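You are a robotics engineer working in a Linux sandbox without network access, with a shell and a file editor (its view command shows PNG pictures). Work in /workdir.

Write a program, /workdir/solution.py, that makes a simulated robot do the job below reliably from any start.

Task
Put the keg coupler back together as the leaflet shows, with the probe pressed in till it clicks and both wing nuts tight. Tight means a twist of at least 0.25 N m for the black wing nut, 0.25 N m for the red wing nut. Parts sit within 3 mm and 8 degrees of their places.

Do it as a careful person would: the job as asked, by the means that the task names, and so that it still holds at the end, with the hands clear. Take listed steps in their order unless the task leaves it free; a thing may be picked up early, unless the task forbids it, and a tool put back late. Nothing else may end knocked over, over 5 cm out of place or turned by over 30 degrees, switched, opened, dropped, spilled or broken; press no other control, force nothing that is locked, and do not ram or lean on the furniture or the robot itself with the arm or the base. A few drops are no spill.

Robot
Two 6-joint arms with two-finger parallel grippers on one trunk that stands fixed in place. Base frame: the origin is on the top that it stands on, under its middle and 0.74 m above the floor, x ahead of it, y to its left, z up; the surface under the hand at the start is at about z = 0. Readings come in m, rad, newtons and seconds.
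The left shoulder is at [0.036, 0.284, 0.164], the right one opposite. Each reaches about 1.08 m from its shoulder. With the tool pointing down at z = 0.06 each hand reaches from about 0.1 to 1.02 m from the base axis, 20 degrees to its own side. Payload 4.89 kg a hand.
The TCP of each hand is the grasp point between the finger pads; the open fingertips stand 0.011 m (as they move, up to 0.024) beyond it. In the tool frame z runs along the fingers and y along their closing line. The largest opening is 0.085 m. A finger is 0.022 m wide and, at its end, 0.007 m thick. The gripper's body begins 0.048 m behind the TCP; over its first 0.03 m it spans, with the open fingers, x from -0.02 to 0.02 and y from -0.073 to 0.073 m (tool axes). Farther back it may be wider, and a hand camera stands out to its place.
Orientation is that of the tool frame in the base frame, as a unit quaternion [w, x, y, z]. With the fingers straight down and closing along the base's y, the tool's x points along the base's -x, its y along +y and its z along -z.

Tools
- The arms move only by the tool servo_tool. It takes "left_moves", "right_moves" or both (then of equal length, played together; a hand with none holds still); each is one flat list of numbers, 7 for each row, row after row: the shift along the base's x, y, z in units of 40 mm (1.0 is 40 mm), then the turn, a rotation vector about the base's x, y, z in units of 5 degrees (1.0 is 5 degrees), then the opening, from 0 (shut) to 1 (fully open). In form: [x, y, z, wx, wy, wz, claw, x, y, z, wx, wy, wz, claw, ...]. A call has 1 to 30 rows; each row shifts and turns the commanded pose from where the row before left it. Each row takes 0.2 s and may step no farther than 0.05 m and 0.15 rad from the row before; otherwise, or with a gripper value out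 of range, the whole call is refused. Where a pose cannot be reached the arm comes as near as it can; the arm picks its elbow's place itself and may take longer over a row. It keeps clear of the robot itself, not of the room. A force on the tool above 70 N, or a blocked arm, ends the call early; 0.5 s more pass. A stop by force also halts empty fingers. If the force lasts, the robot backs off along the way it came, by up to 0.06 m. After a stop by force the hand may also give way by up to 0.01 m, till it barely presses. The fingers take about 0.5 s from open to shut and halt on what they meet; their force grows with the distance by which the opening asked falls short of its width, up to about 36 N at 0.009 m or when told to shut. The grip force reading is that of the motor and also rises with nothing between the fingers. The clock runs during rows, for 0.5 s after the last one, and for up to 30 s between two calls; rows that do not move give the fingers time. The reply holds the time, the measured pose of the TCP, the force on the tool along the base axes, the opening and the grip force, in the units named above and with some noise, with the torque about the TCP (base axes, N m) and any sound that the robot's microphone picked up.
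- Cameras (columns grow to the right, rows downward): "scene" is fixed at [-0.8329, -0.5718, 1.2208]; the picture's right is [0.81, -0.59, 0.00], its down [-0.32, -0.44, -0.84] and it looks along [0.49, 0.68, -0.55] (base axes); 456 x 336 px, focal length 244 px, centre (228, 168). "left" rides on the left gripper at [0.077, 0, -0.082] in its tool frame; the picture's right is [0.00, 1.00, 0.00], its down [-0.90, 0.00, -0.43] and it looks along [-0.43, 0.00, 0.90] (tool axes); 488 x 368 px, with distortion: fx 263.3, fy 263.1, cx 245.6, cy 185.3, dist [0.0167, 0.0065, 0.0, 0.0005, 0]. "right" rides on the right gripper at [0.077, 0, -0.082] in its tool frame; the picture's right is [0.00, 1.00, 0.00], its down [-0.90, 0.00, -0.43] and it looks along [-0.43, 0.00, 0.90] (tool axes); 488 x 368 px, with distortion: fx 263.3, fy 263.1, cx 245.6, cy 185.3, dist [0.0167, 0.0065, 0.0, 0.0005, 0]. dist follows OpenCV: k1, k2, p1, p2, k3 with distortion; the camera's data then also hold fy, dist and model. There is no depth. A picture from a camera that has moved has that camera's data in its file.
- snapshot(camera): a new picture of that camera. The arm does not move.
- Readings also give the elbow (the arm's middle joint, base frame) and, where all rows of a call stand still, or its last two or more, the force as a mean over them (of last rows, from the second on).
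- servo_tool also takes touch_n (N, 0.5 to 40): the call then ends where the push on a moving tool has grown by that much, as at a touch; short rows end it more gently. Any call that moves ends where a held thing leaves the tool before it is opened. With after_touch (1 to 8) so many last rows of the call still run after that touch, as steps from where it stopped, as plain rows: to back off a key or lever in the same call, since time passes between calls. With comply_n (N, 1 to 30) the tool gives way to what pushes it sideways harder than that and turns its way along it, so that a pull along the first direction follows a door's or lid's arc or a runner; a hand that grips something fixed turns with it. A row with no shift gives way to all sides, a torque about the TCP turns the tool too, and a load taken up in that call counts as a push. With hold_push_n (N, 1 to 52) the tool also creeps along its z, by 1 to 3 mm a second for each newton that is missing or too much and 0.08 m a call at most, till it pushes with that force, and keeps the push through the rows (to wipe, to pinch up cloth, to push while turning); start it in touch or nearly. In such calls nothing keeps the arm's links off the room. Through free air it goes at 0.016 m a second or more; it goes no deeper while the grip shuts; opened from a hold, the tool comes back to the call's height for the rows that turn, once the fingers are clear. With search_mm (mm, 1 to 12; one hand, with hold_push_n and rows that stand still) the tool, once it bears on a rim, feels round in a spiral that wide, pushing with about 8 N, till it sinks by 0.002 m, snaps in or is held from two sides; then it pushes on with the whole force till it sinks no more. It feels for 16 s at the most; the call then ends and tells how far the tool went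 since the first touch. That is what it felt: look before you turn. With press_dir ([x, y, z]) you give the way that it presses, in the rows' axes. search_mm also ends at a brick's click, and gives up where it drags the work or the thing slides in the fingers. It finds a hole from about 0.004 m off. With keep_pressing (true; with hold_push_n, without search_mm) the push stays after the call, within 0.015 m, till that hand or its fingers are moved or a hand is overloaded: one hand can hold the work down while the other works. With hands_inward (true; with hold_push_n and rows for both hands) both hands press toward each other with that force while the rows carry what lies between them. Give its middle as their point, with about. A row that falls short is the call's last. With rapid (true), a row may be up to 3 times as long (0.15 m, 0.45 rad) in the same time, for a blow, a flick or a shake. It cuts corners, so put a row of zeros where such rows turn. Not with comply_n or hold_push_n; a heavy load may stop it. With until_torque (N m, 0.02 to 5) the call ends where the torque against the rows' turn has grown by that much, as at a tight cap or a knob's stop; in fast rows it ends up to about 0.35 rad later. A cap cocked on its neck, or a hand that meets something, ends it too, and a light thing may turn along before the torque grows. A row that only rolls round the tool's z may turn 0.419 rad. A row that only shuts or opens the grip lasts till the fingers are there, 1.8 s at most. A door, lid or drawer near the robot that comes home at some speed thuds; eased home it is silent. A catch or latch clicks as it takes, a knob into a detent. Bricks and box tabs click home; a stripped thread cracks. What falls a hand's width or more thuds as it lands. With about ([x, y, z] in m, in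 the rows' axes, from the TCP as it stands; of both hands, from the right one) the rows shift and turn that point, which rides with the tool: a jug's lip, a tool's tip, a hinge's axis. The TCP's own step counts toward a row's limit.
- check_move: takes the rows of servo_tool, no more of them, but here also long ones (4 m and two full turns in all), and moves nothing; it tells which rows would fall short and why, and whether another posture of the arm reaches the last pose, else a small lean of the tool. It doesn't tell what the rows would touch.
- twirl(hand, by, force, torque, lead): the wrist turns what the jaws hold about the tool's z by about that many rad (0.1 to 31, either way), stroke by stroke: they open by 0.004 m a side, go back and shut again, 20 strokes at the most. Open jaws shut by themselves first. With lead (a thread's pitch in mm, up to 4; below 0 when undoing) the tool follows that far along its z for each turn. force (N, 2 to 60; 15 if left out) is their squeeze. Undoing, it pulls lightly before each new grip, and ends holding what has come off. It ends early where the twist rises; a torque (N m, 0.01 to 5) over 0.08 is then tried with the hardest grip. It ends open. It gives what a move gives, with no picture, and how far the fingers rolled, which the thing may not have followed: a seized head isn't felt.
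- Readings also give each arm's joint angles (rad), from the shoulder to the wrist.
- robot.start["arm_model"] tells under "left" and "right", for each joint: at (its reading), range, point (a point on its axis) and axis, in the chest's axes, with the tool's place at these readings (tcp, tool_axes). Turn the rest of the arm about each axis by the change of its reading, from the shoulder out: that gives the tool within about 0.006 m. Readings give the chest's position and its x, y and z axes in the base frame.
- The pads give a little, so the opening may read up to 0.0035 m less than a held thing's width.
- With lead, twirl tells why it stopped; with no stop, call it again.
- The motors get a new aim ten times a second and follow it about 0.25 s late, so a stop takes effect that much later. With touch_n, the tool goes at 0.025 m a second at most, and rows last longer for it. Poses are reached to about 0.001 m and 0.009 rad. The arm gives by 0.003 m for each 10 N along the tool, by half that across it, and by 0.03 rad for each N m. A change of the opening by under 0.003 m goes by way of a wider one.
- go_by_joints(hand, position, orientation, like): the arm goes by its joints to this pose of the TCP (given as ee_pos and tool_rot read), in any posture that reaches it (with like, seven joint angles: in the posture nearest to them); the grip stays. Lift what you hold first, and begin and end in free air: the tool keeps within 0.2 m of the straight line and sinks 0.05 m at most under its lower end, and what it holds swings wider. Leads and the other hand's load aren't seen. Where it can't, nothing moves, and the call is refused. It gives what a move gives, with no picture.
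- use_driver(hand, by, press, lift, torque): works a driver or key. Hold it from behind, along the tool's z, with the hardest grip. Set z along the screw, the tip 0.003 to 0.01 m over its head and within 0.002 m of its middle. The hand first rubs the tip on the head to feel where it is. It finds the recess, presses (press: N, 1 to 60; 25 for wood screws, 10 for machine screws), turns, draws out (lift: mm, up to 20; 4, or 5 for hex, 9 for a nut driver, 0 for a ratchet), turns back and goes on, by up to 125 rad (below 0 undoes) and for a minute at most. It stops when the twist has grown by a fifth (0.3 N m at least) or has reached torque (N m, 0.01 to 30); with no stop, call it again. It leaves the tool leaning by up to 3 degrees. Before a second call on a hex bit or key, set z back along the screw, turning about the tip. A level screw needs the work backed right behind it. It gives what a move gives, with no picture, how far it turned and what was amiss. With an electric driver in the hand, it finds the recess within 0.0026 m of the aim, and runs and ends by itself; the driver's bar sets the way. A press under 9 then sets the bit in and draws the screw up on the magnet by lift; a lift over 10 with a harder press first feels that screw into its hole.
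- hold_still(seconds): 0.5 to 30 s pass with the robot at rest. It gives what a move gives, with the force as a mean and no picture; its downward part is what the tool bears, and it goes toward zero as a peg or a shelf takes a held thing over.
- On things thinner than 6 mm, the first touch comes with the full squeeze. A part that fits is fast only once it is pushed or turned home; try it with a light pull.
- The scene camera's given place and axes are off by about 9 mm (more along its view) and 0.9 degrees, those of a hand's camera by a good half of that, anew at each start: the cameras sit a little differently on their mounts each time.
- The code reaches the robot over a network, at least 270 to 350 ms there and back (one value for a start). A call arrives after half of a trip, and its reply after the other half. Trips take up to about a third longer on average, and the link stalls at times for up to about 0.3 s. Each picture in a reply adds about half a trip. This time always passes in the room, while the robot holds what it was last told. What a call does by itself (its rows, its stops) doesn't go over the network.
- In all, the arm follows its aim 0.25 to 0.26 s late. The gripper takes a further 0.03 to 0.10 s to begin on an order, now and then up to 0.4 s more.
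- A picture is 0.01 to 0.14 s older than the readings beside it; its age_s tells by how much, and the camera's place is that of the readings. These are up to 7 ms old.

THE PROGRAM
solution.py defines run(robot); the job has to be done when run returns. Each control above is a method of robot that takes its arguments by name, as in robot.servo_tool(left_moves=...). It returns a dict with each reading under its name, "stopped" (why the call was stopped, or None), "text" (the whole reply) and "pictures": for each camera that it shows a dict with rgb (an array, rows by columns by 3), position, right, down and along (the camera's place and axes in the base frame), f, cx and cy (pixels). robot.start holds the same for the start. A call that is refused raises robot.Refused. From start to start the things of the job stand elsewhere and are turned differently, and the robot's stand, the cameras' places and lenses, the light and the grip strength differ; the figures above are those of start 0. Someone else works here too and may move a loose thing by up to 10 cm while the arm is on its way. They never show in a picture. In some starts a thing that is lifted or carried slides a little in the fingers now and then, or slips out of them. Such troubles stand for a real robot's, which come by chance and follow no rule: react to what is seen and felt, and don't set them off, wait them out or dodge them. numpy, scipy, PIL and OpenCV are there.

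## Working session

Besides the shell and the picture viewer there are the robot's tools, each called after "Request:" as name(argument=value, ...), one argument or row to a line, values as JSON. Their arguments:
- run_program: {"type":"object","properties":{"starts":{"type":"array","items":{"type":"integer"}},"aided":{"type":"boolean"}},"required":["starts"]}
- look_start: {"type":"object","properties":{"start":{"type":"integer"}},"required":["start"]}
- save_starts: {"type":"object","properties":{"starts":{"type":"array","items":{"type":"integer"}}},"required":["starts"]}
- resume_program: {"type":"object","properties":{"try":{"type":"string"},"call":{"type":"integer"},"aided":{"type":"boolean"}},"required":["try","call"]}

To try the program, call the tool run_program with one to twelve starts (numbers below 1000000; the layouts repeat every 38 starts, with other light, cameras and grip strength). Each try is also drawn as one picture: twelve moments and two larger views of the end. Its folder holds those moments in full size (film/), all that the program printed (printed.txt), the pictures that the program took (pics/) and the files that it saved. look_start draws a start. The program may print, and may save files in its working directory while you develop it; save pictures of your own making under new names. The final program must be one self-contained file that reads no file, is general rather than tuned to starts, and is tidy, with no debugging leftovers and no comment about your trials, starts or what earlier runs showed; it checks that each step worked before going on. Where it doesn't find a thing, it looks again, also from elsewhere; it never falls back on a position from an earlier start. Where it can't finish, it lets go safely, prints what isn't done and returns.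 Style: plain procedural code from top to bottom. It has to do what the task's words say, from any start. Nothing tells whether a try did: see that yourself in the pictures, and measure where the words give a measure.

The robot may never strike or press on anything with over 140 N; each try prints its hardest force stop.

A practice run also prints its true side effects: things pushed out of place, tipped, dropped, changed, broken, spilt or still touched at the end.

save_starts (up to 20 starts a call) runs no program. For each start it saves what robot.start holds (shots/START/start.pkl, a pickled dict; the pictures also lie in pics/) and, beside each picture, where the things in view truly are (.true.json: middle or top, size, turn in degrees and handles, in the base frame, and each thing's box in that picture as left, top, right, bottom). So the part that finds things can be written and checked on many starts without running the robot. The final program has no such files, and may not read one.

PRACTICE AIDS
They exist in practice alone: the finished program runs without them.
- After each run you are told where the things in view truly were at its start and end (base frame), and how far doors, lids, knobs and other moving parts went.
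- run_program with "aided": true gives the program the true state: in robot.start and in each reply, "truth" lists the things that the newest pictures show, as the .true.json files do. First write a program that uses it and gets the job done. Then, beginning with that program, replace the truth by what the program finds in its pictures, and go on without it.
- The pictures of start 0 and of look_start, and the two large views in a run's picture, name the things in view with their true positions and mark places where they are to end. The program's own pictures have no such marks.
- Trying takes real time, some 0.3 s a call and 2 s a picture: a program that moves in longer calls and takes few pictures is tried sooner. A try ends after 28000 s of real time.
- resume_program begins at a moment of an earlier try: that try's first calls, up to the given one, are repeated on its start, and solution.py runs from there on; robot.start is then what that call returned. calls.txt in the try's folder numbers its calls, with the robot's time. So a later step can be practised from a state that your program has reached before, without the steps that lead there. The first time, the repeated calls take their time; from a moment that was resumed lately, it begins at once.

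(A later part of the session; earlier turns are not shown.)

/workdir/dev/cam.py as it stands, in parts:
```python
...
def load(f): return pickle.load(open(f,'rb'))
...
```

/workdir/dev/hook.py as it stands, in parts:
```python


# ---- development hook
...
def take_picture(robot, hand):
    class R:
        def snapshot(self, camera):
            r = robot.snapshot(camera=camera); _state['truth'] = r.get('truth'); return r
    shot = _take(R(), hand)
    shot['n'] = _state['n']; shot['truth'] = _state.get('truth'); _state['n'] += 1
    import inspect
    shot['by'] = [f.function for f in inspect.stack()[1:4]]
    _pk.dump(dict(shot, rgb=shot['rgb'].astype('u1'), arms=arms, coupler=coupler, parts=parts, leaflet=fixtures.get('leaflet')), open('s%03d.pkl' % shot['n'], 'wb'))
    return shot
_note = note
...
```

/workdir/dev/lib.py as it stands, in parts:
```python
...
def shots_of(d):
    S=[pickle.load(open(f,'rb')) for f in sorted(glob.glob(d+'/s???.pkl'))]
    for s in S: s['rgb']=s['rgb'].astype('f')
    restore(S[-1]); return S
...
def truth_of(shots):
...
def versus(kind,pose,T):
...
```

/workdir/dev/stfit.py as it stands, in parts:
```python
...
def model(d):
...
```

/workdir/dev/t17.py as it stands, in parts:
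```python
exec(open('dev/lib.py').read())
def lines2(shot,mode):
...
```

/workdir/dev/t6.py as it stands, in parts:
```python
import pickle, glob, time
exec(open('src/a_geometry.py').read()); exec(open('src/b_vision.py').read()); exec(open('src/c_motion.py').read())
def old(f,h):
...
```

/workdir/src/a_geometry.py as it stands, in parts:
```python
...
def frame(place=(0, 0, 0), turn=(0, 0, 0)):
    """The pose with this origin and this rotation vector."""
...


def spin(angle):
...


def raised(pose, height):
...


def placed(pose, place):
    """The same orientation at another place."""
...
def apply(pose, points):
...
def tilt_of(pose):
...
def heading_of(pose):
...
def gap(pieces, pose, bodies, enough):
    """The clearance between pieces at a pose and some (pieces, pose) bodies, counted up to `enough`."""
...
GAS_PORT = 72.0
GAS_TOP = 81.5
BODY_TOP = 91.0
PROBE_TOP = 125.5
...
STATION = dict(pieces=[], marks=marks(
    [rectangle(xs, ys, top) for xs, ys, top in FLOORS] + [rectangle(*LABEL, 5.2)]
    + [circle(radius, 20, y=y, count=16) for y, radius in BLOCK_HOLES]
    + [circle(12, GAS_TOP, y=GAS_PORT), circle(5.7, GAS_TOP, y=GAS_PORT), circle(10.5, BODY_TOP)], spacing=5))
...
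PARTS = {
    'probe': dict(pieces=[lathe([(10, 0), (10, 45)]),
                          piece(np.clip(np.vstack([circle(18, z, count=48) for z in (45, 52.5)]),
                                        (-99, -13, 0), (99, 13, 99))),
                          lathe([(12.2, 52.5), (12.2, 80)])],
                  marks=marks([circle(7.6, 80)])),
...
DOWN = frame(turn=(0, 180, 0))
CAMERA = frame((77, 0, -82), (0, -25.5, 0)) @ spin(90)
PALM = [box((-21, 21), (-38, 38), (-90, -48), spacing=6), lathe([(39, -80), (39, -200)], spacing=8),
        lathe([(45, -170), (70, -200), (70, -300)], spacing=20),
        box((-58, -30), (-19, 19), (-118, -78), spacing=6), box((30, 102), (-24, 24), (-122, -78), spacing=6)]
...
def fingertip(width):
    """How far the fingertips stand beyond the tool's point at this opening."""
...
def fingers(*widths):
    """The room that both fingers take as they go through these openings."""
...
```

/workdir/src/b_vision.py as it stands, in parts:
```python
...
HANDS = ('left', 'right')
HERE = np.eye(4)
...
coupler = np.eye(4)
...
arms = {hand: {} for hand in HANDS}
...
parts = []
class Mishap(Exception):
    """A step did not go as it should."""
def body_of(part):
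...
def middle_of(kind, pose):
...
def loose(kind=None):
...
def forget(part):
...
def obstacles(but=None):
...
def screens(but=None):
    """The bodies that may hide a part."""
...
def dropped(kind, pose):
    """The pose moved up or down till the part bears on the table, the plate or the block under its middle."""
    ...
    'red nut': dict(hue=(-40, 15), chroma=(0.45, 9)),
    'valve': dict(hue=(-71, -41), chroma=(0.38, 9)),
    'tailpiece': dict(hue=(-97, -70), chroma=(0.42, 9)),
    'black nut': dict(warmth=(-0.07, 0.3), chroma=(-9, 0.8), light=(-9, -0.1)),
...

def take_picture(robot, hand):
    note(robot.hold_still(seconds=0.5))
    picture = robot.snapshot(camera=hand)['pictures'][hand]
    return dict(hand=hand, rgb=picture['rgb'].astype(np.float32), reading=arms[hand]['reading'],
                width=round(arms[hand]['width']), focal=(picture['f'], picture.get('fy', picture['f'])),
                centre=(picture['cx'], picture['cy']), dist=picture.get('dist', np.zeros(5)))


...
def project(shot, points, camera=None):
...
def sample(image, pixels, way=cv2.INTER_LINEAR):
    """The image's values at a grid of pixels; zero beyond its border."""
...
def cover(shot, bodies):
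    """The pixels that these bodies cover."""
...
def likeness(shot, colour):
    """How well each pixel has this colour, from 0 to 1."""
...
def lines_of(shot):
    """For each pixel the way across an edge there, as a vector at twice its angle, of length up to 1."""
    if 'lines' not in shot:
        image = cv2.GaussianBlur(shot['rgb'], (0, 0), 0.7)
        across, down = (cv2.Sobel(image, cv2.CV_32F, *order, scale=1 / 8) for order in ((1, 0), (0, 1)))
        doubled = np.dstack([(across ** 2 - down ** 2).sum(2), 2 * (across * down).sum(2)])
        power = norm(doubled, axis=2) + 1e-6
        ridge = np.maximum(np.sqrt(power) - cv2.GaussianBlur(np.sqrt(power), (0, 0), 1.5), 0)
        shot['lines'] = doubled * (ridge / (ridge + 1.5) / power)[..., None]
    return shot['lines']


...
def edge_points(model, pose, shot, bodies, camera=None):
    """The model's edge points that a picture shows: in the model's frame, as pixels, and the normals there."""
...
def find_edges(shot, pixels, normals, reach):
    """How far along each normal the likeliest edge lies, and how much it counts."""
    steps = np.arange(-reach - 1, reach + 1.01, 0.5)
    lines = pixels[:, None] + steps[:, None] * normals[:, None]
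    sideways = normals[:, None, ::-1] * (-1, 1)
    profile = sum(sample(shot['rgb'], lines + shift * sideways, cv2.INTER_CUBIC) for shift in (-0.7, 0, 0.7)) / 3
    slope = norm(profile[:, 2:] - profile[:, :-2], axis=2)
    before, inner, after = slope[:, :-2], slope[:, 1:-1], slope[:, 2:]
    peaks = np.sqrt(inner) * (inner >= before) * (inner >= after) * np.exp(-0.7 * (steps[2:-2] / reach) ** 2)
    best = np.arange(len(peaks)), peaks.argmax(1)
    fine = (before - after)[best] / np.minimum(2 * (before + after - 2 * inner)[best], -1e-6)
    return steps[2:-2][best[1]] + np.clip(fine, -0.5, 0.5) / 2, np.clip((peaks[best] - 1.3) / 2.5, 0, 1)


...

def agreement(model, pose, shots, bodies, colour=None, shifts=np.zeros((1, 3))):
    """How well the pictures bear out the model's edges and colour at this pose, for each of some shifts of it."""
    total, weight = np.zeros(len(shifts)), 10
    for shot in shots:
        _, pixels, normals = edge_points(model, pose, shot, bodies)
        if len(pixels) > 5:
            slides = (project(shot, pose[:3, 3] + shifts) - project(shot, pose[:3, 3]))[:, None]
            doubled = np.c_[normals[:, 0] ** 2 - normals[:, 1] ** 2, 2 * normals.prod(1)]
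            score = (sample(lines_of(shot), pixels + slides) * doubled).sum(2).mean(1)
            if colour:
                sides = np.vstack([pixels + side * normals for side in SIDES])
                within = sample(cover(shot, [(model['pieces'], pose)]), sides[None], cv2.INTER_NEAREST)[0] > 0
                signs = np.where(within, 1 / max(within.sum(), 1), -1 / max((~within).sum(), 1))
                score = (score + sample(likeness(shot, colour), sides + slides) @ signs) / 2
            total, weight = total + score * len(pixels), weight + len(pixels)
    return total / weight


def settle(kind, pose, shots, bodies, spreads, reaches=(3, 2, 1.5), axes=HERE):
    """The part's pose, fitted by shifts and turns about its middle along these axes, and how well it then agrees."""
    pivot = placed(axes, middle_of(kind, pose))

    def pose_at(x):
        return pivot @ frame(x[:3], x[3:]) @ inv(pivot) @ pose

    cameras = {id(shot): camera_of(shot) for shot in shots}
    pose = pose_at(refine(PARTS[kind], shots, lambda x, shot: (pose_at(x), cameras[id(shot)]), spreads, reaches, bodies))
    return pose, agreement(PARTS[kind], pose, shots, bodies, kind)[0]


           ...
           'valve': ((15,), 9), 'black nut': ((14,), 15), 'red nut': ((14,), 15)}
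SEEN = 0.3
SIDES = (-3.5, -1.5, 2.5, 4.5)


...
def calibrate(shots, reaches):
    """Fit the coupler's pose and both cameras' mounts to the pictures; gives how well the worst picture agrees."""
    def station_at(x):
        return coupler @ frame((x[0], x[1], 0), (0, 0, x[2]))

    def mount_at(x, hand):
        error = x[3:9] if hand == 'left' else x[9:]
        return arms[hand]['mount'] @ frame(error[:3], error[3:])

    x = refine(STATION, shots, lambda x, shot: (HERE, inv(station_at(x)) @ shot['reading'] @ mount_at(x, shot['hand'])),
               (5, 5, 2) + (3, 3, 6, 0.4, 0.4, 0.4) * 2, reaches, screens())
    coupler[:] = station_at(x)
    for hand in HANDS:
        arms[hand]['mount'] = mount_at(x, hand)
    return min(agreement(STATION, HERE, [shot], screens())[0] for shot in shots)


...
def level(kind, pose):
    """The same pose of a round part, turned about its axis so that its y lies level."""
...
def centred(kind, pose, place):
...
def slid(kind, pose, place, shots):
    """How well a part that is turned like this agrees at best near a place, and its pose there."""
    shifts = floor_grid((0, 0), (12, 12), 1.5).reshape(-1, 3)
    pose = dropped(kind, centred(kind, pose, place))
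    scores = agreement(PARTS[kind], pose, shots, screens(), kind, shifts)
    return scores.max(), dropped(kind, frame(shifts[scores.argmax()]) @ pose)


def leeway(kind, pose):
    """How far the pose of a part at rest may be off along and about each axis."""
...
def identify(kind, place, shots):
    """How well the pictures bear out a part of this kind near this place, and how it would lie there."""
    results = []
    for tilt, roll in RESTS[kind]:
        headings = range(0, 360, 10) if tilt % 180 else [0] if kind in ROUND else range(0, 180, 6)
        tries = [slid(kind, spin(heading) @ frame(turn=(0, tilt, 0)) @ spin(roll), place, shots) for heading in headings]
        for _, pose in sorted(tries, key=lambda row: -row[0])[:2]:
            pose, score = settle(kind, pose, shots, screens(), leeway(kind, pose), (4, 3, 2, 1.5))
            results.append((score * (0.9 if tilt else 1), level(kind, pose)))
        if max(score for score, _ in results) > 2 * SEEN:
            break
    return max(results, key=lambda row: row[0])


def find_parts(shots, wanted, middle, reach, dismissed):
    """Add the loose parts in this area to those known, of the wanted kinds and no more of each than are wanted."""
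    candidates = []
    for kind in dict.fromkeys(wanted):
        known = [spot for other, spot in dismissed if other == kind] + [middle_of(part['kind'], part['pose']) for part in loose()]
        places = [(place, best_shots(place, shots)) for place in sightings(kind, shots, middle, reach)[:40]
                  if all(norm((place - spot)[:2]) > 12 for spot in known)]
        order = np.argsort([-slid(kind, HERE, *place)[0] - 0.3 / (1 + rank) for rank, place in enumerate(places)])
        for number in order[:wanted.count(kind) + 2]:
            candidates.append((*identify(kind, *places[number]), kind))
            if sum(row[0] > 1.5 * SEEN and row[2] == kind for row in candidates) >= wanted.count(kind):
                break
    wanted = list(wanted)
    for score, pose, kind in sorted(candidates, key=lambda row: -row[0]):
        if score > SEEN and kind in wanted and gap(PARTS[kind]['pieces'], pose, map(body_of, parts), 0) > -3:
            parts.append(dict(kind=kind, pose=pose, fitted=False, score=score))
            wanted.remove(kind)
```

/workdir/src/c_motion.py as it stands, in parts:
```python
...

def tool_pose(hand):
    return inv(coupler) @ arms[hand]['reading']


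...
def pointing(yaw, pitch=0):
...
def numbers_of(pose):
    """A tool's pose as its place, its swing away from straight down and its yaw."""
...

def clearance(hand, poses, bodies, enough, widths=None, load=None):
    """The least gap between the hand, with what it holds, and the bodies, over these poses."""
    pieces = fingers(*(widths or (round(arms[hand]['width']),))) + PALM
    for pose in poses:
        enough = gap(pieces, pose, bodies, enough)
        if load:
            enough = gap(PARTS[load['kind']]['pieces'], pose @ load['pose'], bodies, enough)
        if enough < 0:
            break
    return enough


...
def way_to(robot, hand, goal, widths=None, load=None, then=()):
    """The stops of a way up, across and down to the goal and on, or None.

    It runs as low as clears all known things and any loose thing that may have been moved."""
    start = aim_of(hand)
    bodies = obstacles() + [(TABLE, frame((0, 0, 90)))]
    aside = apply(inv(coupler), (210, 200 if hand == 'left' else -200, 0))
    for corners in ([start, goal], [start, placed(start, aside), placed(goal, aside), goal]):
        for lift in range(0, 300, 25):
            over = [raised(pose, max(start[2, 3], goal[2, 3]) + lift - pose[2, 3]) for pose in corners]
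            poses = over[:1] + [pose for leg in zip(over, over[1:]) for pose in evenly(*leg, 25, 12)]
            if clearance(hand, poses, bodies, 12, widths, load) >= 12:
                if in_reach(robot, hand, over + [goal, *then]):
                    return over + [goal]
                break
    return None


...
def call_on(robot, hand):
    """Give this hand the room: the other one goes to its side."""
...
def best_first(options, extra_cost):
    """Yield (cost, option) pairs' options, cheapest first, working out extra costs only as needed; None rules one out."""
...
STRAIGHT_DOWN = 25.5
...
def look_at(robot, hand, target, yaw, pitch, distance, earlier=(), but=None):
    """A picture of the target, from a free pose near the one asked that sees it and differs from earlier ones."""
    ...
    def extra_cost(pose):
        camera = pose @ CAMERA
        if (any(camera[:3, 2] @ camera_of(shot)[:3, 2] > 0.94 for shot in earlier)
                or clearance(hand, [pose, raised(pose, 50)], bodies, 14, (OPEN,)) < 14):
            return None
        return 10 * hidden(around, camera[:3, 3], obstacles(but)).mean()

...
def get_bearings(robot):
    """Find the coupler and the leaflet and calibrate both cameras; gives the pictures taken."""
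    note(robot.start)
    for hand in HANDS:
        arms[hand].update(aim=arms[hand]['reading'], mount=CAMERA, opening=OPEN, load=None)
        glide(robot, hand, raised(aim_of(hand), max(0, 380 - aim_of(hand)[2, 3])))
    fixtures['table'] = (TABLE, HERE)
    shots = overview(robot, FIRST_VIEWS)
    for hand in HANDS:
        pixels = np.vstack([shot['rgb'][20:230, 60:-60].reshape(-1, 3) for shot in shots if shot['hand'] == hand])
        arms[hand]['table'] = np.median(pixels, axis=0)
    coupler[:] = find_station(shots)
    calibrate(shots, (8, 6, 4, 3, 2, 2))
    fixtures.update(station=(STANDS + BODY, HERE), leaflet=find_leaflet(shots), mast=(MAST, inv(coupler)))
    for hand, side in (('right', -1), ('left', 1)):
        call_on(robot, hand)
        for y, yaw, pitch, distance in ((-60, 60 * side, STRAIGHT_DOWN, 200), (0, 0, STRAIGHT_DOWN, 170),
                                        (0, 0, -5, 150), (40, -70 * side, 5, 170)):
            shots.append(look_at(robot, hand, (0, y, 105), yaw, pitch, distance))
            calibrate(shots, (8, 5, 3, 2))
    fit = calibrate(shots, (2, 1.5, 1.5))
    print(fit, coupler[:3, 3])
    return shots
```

```bash
cd /workdir && python - <<'E'
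s=open('src/b_vision.py').read()
s=s.replace('''        image = cv2.GaussianBlur(shot['rgb'], (0, 0), 0.7)
''','''        image = cv2.GaussianBlur(shot['vivid'], (0, 0), 0.7)
''')
s=s.replace('''    return dict(hand=hand, rgb=picture['rgb'].astype(np.float32), reading''','''    rgb = picture['rgb'].astype(np.float32)
    return dict(hand=hand, rgb=rgb, vivid=vivid(rgb), reading''')
s=s.replace('''def take_picture(''','''def vivid(rgb):
    """A picture in which edges in the shade and between colours stand out as well."""
    image = 100 * np.log(rgb + 25)
    return 2.5 * image - 1.5 * image.mean(2, keepdims=True)


def take_picture(''')
i=s.index("def agreement("); j=s.index("def settle(")
s=s[:i]+'''def agreement(model, pose, shots, bodies, colour=None, shifts=np.zeros((1, 3))):
    """How well the pictures show the model's edges, and its colour within and around them, at some shifts of a pose."""
    total, weight = np.zeros((3, len(shifts))), 10
    for shot in shots:
        _, pixels, normals = edge_points(model, pose, shot, bodies)
        if len(pixels) > 5:
            slides = (project(shot, pose[:3, 3] + shifts) - project(shot, pose[:3, 3]))[:, None]
            doubled = np.c_[normals[:, 0] ** 2 - normals[:, 1] ** 2, 2 * normals.prod(1)]
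            total[0] += (sample(lines_of(shot), pixels + slides) * doubled).sum((1, 2))
            if colour:
                sides = np.vstack([pixels + side * normals for side in (-3.5, -1.5, 2.5, 4.5)])
                within = sample(cover(shot, [(model['pieces'], pose)]), sides[None], cv2.INTER_NEAREST)[0] > 0
                shares = np.c_[within / max(within.sum(), 1), ~within / max((~within).sum(), 1)]
                total[1:] += (sample(likeness(shot, colour), sides + slides) @ shares).T * len(pixels)
            weight += len(pixels)
    return total / weight


def proof(kind, pose, shots, bodies):
    """How well the pictures bear out a part at this pose."""
    edges, within, _ = agreement(PARTS[kind], pose, shots, bodies, kind)[:, 0]
    return edges * min(1, within / 0.4)


'''+s[j:]
s=s.replace("return pose, agreement(PARTS[kind], pose, shots, bodies, kind)[0]","return pose, proof(kind, pose, shots, bodies)")
s=s.replace("scores = agreement(PARTS[kind], pose, shots, screens(), kind, shifts)","scores = (0.5, 0.5, -0.5) @ agreement(PARTS[kind], pose, shots, screens(), kind, shifts)")
s=s.replace("agreement(STATION, HERE, [shot], screens())[0]","agreement(STATION, HERE, [shot], screens())[0, 0]")
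s=s.replace("SIDES = (-3.5, -1.5, 2.5, 4.5)\n","")
s=s.replace("profile = sum(sample(shot['rgb'],","profile = sum(sample(shot[EDGEKEY],").replace("SEEN = 0.3\n","SEEN = 0.3\nEDGEKEY = 'rgb'\n")
open('src/b_vision.py','w').write(s)
s=open('dev/lib.py').read()
s=s.replace("for s in S: s['rgb']=s['rgb'].astype('f')","for s in S: s['rgb']=s['rgb'].astype('f'); s['vivid']=vivid(s['rgb'])")
open('dev/lib.py','w').write(s)
s=open('dev/hook.py').read()
s=s.replace("""    class R:
""","""    class R:
        hold_still = robot.hold_still
""").replace("dict(shot, rgb=shot['rgb'].astype('u1'),","dict(shot, rgb=shot['rgb'].astype('u1'), vivid=None,")
open('dev/hook.py','w').write(s)
E
cat > dev/t18.py <<'E'
exec(open('dev/lib.py').read())
EDGEKEY=sys.argv[1]; D=[]; E={}
for f in glob.glob('runs/*/cands.pkl'):
    S=shots_of(f[:-10]); parts[:]=[]; T=truth_of(S)
    for lab,kind,pose,ns,sc in pickle.load(open(f,'rb')):
        pose,sc=settle(kind,frame((.5,-.5,0))@pose,[S[n] for n in ns],screens(),leeway(kind,pose),(4,3,2,1.5)); D.append((lab,kind,sc))
        if lab=='tc': v=versus(kind,pose,T); E.setdefault(kind,[]).append([*v[0][:2],v[1],v[2]])
for t,f in (('tc','fc'),('ts','fs')):
    print(EDGEKEY,t,' '.join('%s%.2f'%(k[:2],v) for v,k in sorted((d[2],d[1]) for d in D if d[0]==t)[:6])+' | '+' '.join('%s%.2f'%(k[:2],v) for v,k in sorted((d[2],d[1]) for d in D if d[0]==f)[::-1][:6]))
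for k in E: print(k,np.mean(E[k],0).round(2),np.std(E[k],0).round(2))
E
export OMP_NUM_THREADS=1; python dev/t18.py rgb > /tmp/a.txt & python dev/t18.py vivid > /tmp/b.txt; wait; cat /tmp/a.txt /tmp/b.txt
```

```text
rgb tc ta0.39 ba0.40 ta0.42 re0.45 va0.45 pr0.46 | ta0.37 ta0.36 bl0.32 bl0.30 ta0.28 bl0.27
rgb ts pr0.32 ta0.33 re0.34 pr0.38 pr0.41 va0.44 | bl0.45 bl0.34 va0.33 bl0.33 ta0.32 bl0.30
red nut [-0.13  0.08  0.    0.12] [0.26 0.42 0.   0.3 ]
tailpiece [ 0.05  0.04 -0.    0.  ] [0.24 0.24 0.29 0.  ]
valve [0.02 0.1  0.29 0.  ] [0.31 0.18 0.77 0.  ]
retainer [ 0.16  0.22 -0.31  0.  ] [0.3  0.14 0.81 0.  ]
probe [0.32 0.18 0.   0.58] [0.52 0.18 0.   1.23]
ball [0.32 0.09 0.   0.  ] [0.32 0.12 0.   0.  ]
black nut [-0.16 -0.05  0.    0.15] [0.28 0.24 0.   0.31]
vivid tc ta0.40 ba0.41 ta0.43 va0.44 pr0.47 pr0.47 | ta0.38 bl0.37 ta0.34 bl0.31 bl0.30 ta0.29
vivid ts pr0.33 ta0.34 pr0.38 pr0.41 va0.44 ta0.44 | bl0.44 ta0.36 bl0.33 va0.33 bl0.32 bl0.32
red nut [-0.07  0.02  0.   -0.01] [0.32 0.4  0.   0.41]
tailpiece [ 0.    0.01 -0.02  0.  ] [0.25 0.28 0.08 0.  ]
valve [-0.03  0.24  0.51  0.  ] [0.34 0.31 1.34 0.  ]
retainer [ 0.11  0.24 -0.06  0.  ] [0.16 0.14 0.15 0.  ]
probe [0.29 0.19 0.   0.24] [0.47 0.17 0.   1.55]
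ball [0.36 0.14 0.   0.  ] [0.31 0.11 0.   0.  ]
black nut [-0.13 -0.04  0.    0.12] [0.28 0.26 0.   0.29]
```

```bash
cd /workdir && python - <<'E'
s=open('src/b_vision.py').read()
s=s.replace("""            total[0] += (sample(lines_of(shot), pixels + slides) * doubled).sum((1, 2))
""","""            total[0] += np.max([(sample(lines_of(shot), pixels + side * normals + slides) * doubled).sum(2)
                                for side in (-0.6, 0, 0.6)], axis=0).sum(1)
""")
open('src/b_vision.py','w').write(s)
E
cat > dev/t19.py <<'E'
exec(open('dev/lib.py').read())
EDGEKEY=sys.argv[1]
for d in 'runs/019_start0 runs/019_start3 runs/019_start5 runs/019_start9 runs/019_start11 runs/019_start14 runs/019_start17'.split():
    S=shots_of(d); sv=[x for x in S if 'get_bearings' in x['by']]; coupler[2,3]=0
    for _ in range(3): fit=calibrate(sv,(3,2,1.5))
    print(EDGEKEY,d,round(fit,2),coupler[:2,3].round(2),round(heading_of(coupler),2),*[(inv(CAMERA)@arms[h]['mount'])[:3,3].round(1) for h in HANDS])
E
export OMP_NUM_THREADS=1; (python dev/t18.py rgb | head -2; python dev/t19.py rgb) > /tmp/a.txt & (python dev/t18.py vivid | head -2; python dev/t19.py vivid) > /tmp/b.txt; wait; cat /tmp/a.txt /tmp/b.txt
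```

```text
rgb tc ba0.46 ta0.48 ta0.49 re0.53 va0.55 pr0.58 | ta0.44 bl0.38 ta0.38 ta0.37 ba0.36 ta0.35
rgb ts pr0.41 ta0.42 re0.45 ta0.49 pr0.50 ta0.52 | bl0.48 bl0.41 ta0.40 bl0.37 bl0.37 va0.37
rgb runs/019_start0 0.66 [315.08  40.24] 0.02 [-6.2  4.8 -4. ] [-5.2 -0.6  8.6]
rgb runs/019_start3 0.63 [315.2   -9.78] 0.01 [ 2.1  2.1 -5.2] [ 0.4  4.2 -7.7]
rgb runs/019_start5 0.7 [315.13  -9.77] 0.05 [-2.6 -3.  12.9] [ 2.3 -3.5  4.6]
rgb runs/019_start9 0.74 [215.11  40.04] -0.01 [ 2.9 -0.6 -7.9] [-6.9  1.6  5.2]
rgb runs/019_start11 0.73 [265.03  89.97] 0.04 [-5.1 -0.8 -2.9] [  4.2   1.5 -12.4]
rgb runs/019_start14 0.63 [315.22  40.08] -0.01 [-2.9  1.4 -2.1] [ 3.  -1.8 -3. ]
rgb runs/019_start17 0.69 [315.24 -59.93] 0.09 [ 0.9  1.6 -5.8] [ 2.1  1.5 -3.1]
vivid tc ba0.48 ta0.48 ta0.49 va0.53 re0.57 pr0.58 | bl0.43 ta0.41 ta0.39 ta0.38 ba0.35 ta0.35
vivid ts pr0.41 ta0.42 pr0.49 ta0.50 ta0.52 pr0.52 | bl0.46 ta0.43 bl0.39 bl0.37 va0.37 bl0.36
vivid runs/019_start0 0.66 [315.09  40.23] 0.02 [-6.3  4.8 -4. ] [-5.4 -0.6  8.6]
vivid runs/019_start3 0.63 [315.25  -9.77] 0.03 [ 2.2  2.1 -5.2] [ 0.4  4.1 -7.5]
vivid runs/019_start5 0.7 [315.17  -9.78] 0.05 [-2.6 -2.9 12.8] [ 2.2 -3.5  4.6]
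vivid runs/019_start9 0.74 [215.11  40.02] -0.0 [ 3.  -0.6 -7.8] [-7.   1.8  5.3]
vivid runs/019_start11 0.73 [265.02  89.94] 0.05 [-5.2 -0.8 -2.9] [  4.2   1.5 -12.4]
vivid runs/019_start14 0.62 [315.23  40.05] 0.0 [-2.8  1.4 -2.1] [ 3.  -1.9 -3. ]
vivid runs/019_start17 0.69 [315.26 -59.95] 0.1 [ 0.9  1.6 -5.8] [ 2.1  1.6 -2.9]
```

```bash
cd /workdir && python - <<'E'
s=open('src/b_vision.py').read()
s=s.replace("shot[EDGEKEY]","shot['vivid']").replace("SEEN = 0.3\nEDGEKEY = 'rgb'\n","SEEN = 0.42\n")
s=s.replace("if max(score for score, _ in results) > 2 * SEEN:","if max(score for score, _ in results) > SURE:")
s=s.replace("row[0] > 1.5 * SEEN and","row[0] > SURE and")
s=s.replace("SEEN = 0.42\n","# The proof at which a part counts as seen, and at which nothing better is sought.\nSEEN, SURE = 0.42, 0.58\n")
s=s.replace("results.append((score * (0.9 if tilt else 1), level(kind, pose)))","results.append((score * (0.97 if tilt else 1), level(kind, pose)))")
s=s.replace("""    'valve': dict(hue=(-71, -41), chroma=(0.38, 9)),
    'tailpiece': dict(hue=(-97, -70), chroma=(0.42, 9)),""","""    'valve': dict(hue=(-76, -41), chroma=(0.38, 9)),
    'tailpiece': dict(hue=(-97, -66), chroma=(0.42, 9)),""")
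open('src/b_vision.py','w').write(s)
s=open('src/c_motion.py').read()
s=s.replace('''def clearance(hand, poses, bodies, enough, widths=None, load=None):
    """The least gap between the hand, with what it holds, and the bodies, over these poses."""
    pieces = fingers(*(widths or (round(arms[hand]['width']),))) + PALM
''','''def clearance(poses, bodies, enough, widths, load=None):
    """The least gap between a hand at these openings, with what it holds, and the bodies, over these poses."""
    pieces = fingers(*widths) + PALM
''')
s=s.replace("clearance(hand, poses, bodies, 12, widths, load)","clearance(poses, bodies, HEADROOM, widths or (round(arms[hand]['width']),), load)").replace("load) >= 12:","load) >= HEADROOM:")
s=s.replace("clearance(hand, [pose, raised(pose, 50)]","clearance([pose, raised(pose, 50)]")
s=s.replace('''def tool_pose(hand):''','''# The gap that a hand keeps on its way.
HEADROOM = 12


def tool_pose(hand):''')
s=s.replace('''    fit = calibrate(shots, (2, 1.5, 1.5))
    print(fit, coupler[:3, 3])
''','''    if calibrate(shots, (2, 1.5, 1.5)) < SEEN:
        raise Mishap('the pictures of the coupler do not agree')
''')
open('src/c_motion.py','w').write(s)
s=open('src/b_vision.py').read()
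s=s.replace("gives how well the worst picture agrees.","gives how well the worse camera agrees.")
s=s.replace("return min(agreement(STATION, HERE, [shot], screens())[0, 0] for shot in shots)","return min(agreement(STATION, HERE, [shot for shot in shots if shot['hand'] == hand], screens())[0, 0] for hand in HANDS)")
open('src/b_vision.py','w').write(s)
E
cat > src/d_assembly.py <<'E'


# ---------------------------------------------------------------- the leaflet's steps

# For each part in turn: its seat, the height of its foot where it first meets the work, and where it is safely in.
STEPS = [dict(kind=kind, seat=np.array((0, y, seat), float), entry=entry, inside=inside) for kind, y, seat, entry, inside in (
    ('probe', 0, 45.5, BODY_TOP, 85),
    ('ball', 0, 100, PROBE_TOP, 128),
    ('retainer', 0, 114.5, PROBE_TOP, 123),
    ('tailpiece', 0, 126, 129.5, 127.9),
    ('black nut', 0, 117, 163, 124.3),
    ('valve', GAS_PORT, 65.5, GAS_TOP, 77),
    ('tailpiece', GAS_PORT, 83, 86.5, 84.9),
    ('red nut', GAS_PORT, 73, 120, 80.5))]


def missing_kinds():
    kinds = [step['kind'] for step in STEPS]
    for part in parts:
        kinds.remove(part['kind'])
    return kinds


# ---------------------------------------------------------------- finding a part from close by

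def hands_for(place):
    """Both hands, the nearer one first."""
    return HANDS if apply(coupler, place)[1] > 0 else HANDS[::-1]


def look_round(robot, hand, place, distance, yaw=0, but=None):
    """A picture of a place from above and one at a slant."""
    call_on(robot, hand)
    first = look_at(robot, hand, place, yaw, STRAIGHT_DOWN, distance, but=but)
    return [first, look_at(robot, hand, place, yaw, -15, distance - 20, [first], but)]


def review(shots, middle, reach, dismissed):
    """Bring what is known of the loose parts in an area up to date."""
    for part in loose():
        kind = part['kind']
        if norm((middle_of(kind, part['pose']) - middle)[:2]) < reach:
            others = screens() + [body_of(other) for other in loose() if other is not part]
            if sum(len(edge_points(PARTS[kind], part['pose'], shot, others)[0]) for shot in shots) > 60:
                part['pose'], score = settle(kind, part['pose'], shots, others, leeway(kind, part['pose']))
                if score < 0.7 * SEEN:
                    forget(part)
    find_parts(shots, missing_kinds(), middle[:2], (reach, reach), dismissed)


def search_spots(last):
    """Places to look at, each with a yaw to look from: over the whole table twice, the nearest to the last one first."""
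    spots = apply(inv(coupler), [(x, y, 0) for x in (90, 240, 390) for y in range(-500, 501, 200)])
    spots = sorted(spots, key=lambda spot: norm((spot - last)[:2]))
    return ([(last, 0)] + [(spot, 0) for spot in spots]
            + [(spot, -80 * np.sign(apply(coupler, spot)[1])) for spot in spots])


def locate(robot, kind, last, dismissed):
    """A loose part of this kind as it lies now, and the close pictures that show it."""
    spots = search_spots(last)
    for _ in range(60):
        if loose(kind):
            part = min(loose(kind), key=lambda part: tilt_of(part['pose']))
            place = middle_of(kind, part['pose'])
            shots = look_round(robot, hands_for(place)[0], place, 220, but=part)
            forget(part)
            review(shots, place, 120, dismissed)
            for part in loose(kind):
                if norm(middle_of(kind, part['pose']) - place) < 35:
                    return part, shots
            dismissed.append((kind, place))
            spots.insert(0, (place * (1, 1, 0), 0))
        elif spots:
            spot, yaw = spots.pop(0)
            try:
                review(look_round(robot, hands_for(spot)[0], spot, 320, yaw), spot, 160, dismissed)
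            except NoWay:
                continue
    raise Mishap(f'the {kind} is nowhere to be seen')


# ---------------------------------------------------------------- planning a grasp

# For each part: the height at which it is held, its width there, how far the fingertips reach past that point,
# and the turns of the hand against the part that suit this grip.
NUT_GRIPS = [(11, 34, 6, (0, -15, 15, -30, 30)), (18, 58, 6, (90,))]
GRIPS = {'probe': [(68, 24.4, 10, None)], 'ball': [(6, 12, 4, None)], 'retainer': [(13, 21, 4.5, None)],
         'tailpiece': [(22, 10.4, 7, None)], 'valve': [(18.5, 21, 4.5, None)], 'black nut': NUT_GRIPS, 'red nut': NUT_GRIPS}
PITCHES = (0, 15, -15, 25, -25, 35, 45, 52)
HOVER = frame((0, 0, -40))
SQUEEZE = 9


def wrapped(angle):
    return (angle + 180) % 360 - 180


def awkwardness(tool):
    numbers = numbers_of(tool)
    return norm(numbers[3:5]) / 20 + (numbers[5] / 110) ** 2


def room_cost(poses, bodies, widths, load=None):
    """What a tight spot costs, or None where there is no room. The first pose may come close to what is under it."""
    if clearance(poses[:1], bodies, 0.7, widths) < 0.7:
        return None
    room = clearance([raised(pose, 6) for pose in poses], bodies, 6, widths, load)
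    if room < 1.2 or clearance([raised(poses[-1], 250)], bodies, HEADROOM + 2, widths) < HEADROOM + 2:
        return None
    return (6 - room) ** 2 / 5


def upward(pose):
    return [raised(pose, height) for height in range(0, 130, 16)]


def grasps(part):
    """(cost, grasp) pairs. A grasp has the tool's pose, the part's pose in the hand, its width and the opening before."""
    kind, pose = part['kind'], part['pose']
    options = []
    for height, width, reach, turns in GRIPS[kind]:
        if 8 < tilt_of(pose) < 172:
            base, offsets = np.degrees(np.arctan2(pose[1, 2], pose[0, 2])), (0,)
        else:
            base, offsets = (heading_of(pose), turns) if turns else (0, range(0, 180, 15))
        for offset, half, pitch, side, depth, margin in itertools.product(
                offsets, (0, 180), PITCHES, (0, -3.5, 3.5, -7, 7), {reach, 2.5, 8}, (6, 3.5)):
            tool = placed(pointing(wrapped(base + offset + half), pitch), apply(pose, (0, 0, height)))
            tool = tool @ frame((side, 0, depth - fingertip(width)))
            cost = (awkwardness(tool) + abs(side) / 5 + abs(depth - reach) / 2 + (6 - margin) / 3
                    + (abs(offset) / 30 if turns else 0))
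            options.append((cost, dict(tool=tool, load=dict(kind=kind, pose=inv(tool) @ pose, height=height, width=width,
                                                            opening=width + 2 * margin))))
    return options


def widths_of(load):
    return load['width'], load['opening']


def seatings(step, load):
    """(cost, tool pose) pairs that stand the load on its seat and leave room for the hand, the best first."""
    upright = inv(load['pose'])
    if tilt_of(upright @ DOWN) > 66:
        return
    headings = (90, -90) if step['kind'] == 'probe' else np.arange(-150, 181, 30) - numbers_of(upright)[5]
    tools = [placed(spin(heading), step['seat']) @ upright for heading in headings]
    bodies = obstacles(load.get('part'))
    lift = max(0, step['inside'] - step['seat'][2] - 2) if step['kind'] != 'probe' else 5
    yield from best_first([(awkwardness(tool), tool) for tool in tools],
                          lambda tool: room_cost(upward(raised(tool, lift)), bodies, widths_of(load)))


def set_downs(load):
    """(cost, tool pose) pairs that put the load on a free spot of the table, as nearly upright as can be."""
    kind = load['kind']
    bodies = obstacles(load.get('part'))
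    options = []
    for x, y, yaw, pitch in itertools.product((140, 200), (-220, -150, 150, 220), (0, -60, 60, -120, 120),
                                              (*PITCHES, numbers_pitch(inv(load['pose'])))):
        pose = dropped(kind, centred(kind, pointing(yaw, pitch) @ load['pose'], apply(inv(coupler), (x, y, 0))))
        tool = pose @ inv(load['pose'])
        options.append((SET_DOWN + tilt_of(pose) / 12 + awkwardness(tool) / 2 + norm(tool[:2, 3] - load['origin'][:2]) / 200, tool))

    def extra_cost(tool):
        spot = placed(HERE, middle_of(kind, tool @ load['pose']) * (1, 1, 0))
        return room_cost(upward(tool), bodies, widths_of(load)) if gap(FREE_SPOT, spot, bodies, 0) >= 0 else None

    yield from best_first(options, extra_cost)
E
grep -n "best_first" src/c_motion.py
```

```text
171:def best_first(options, extra_cost):
213:    for pose in itertools.islice(best_first(options, extra_cost), 40):
```

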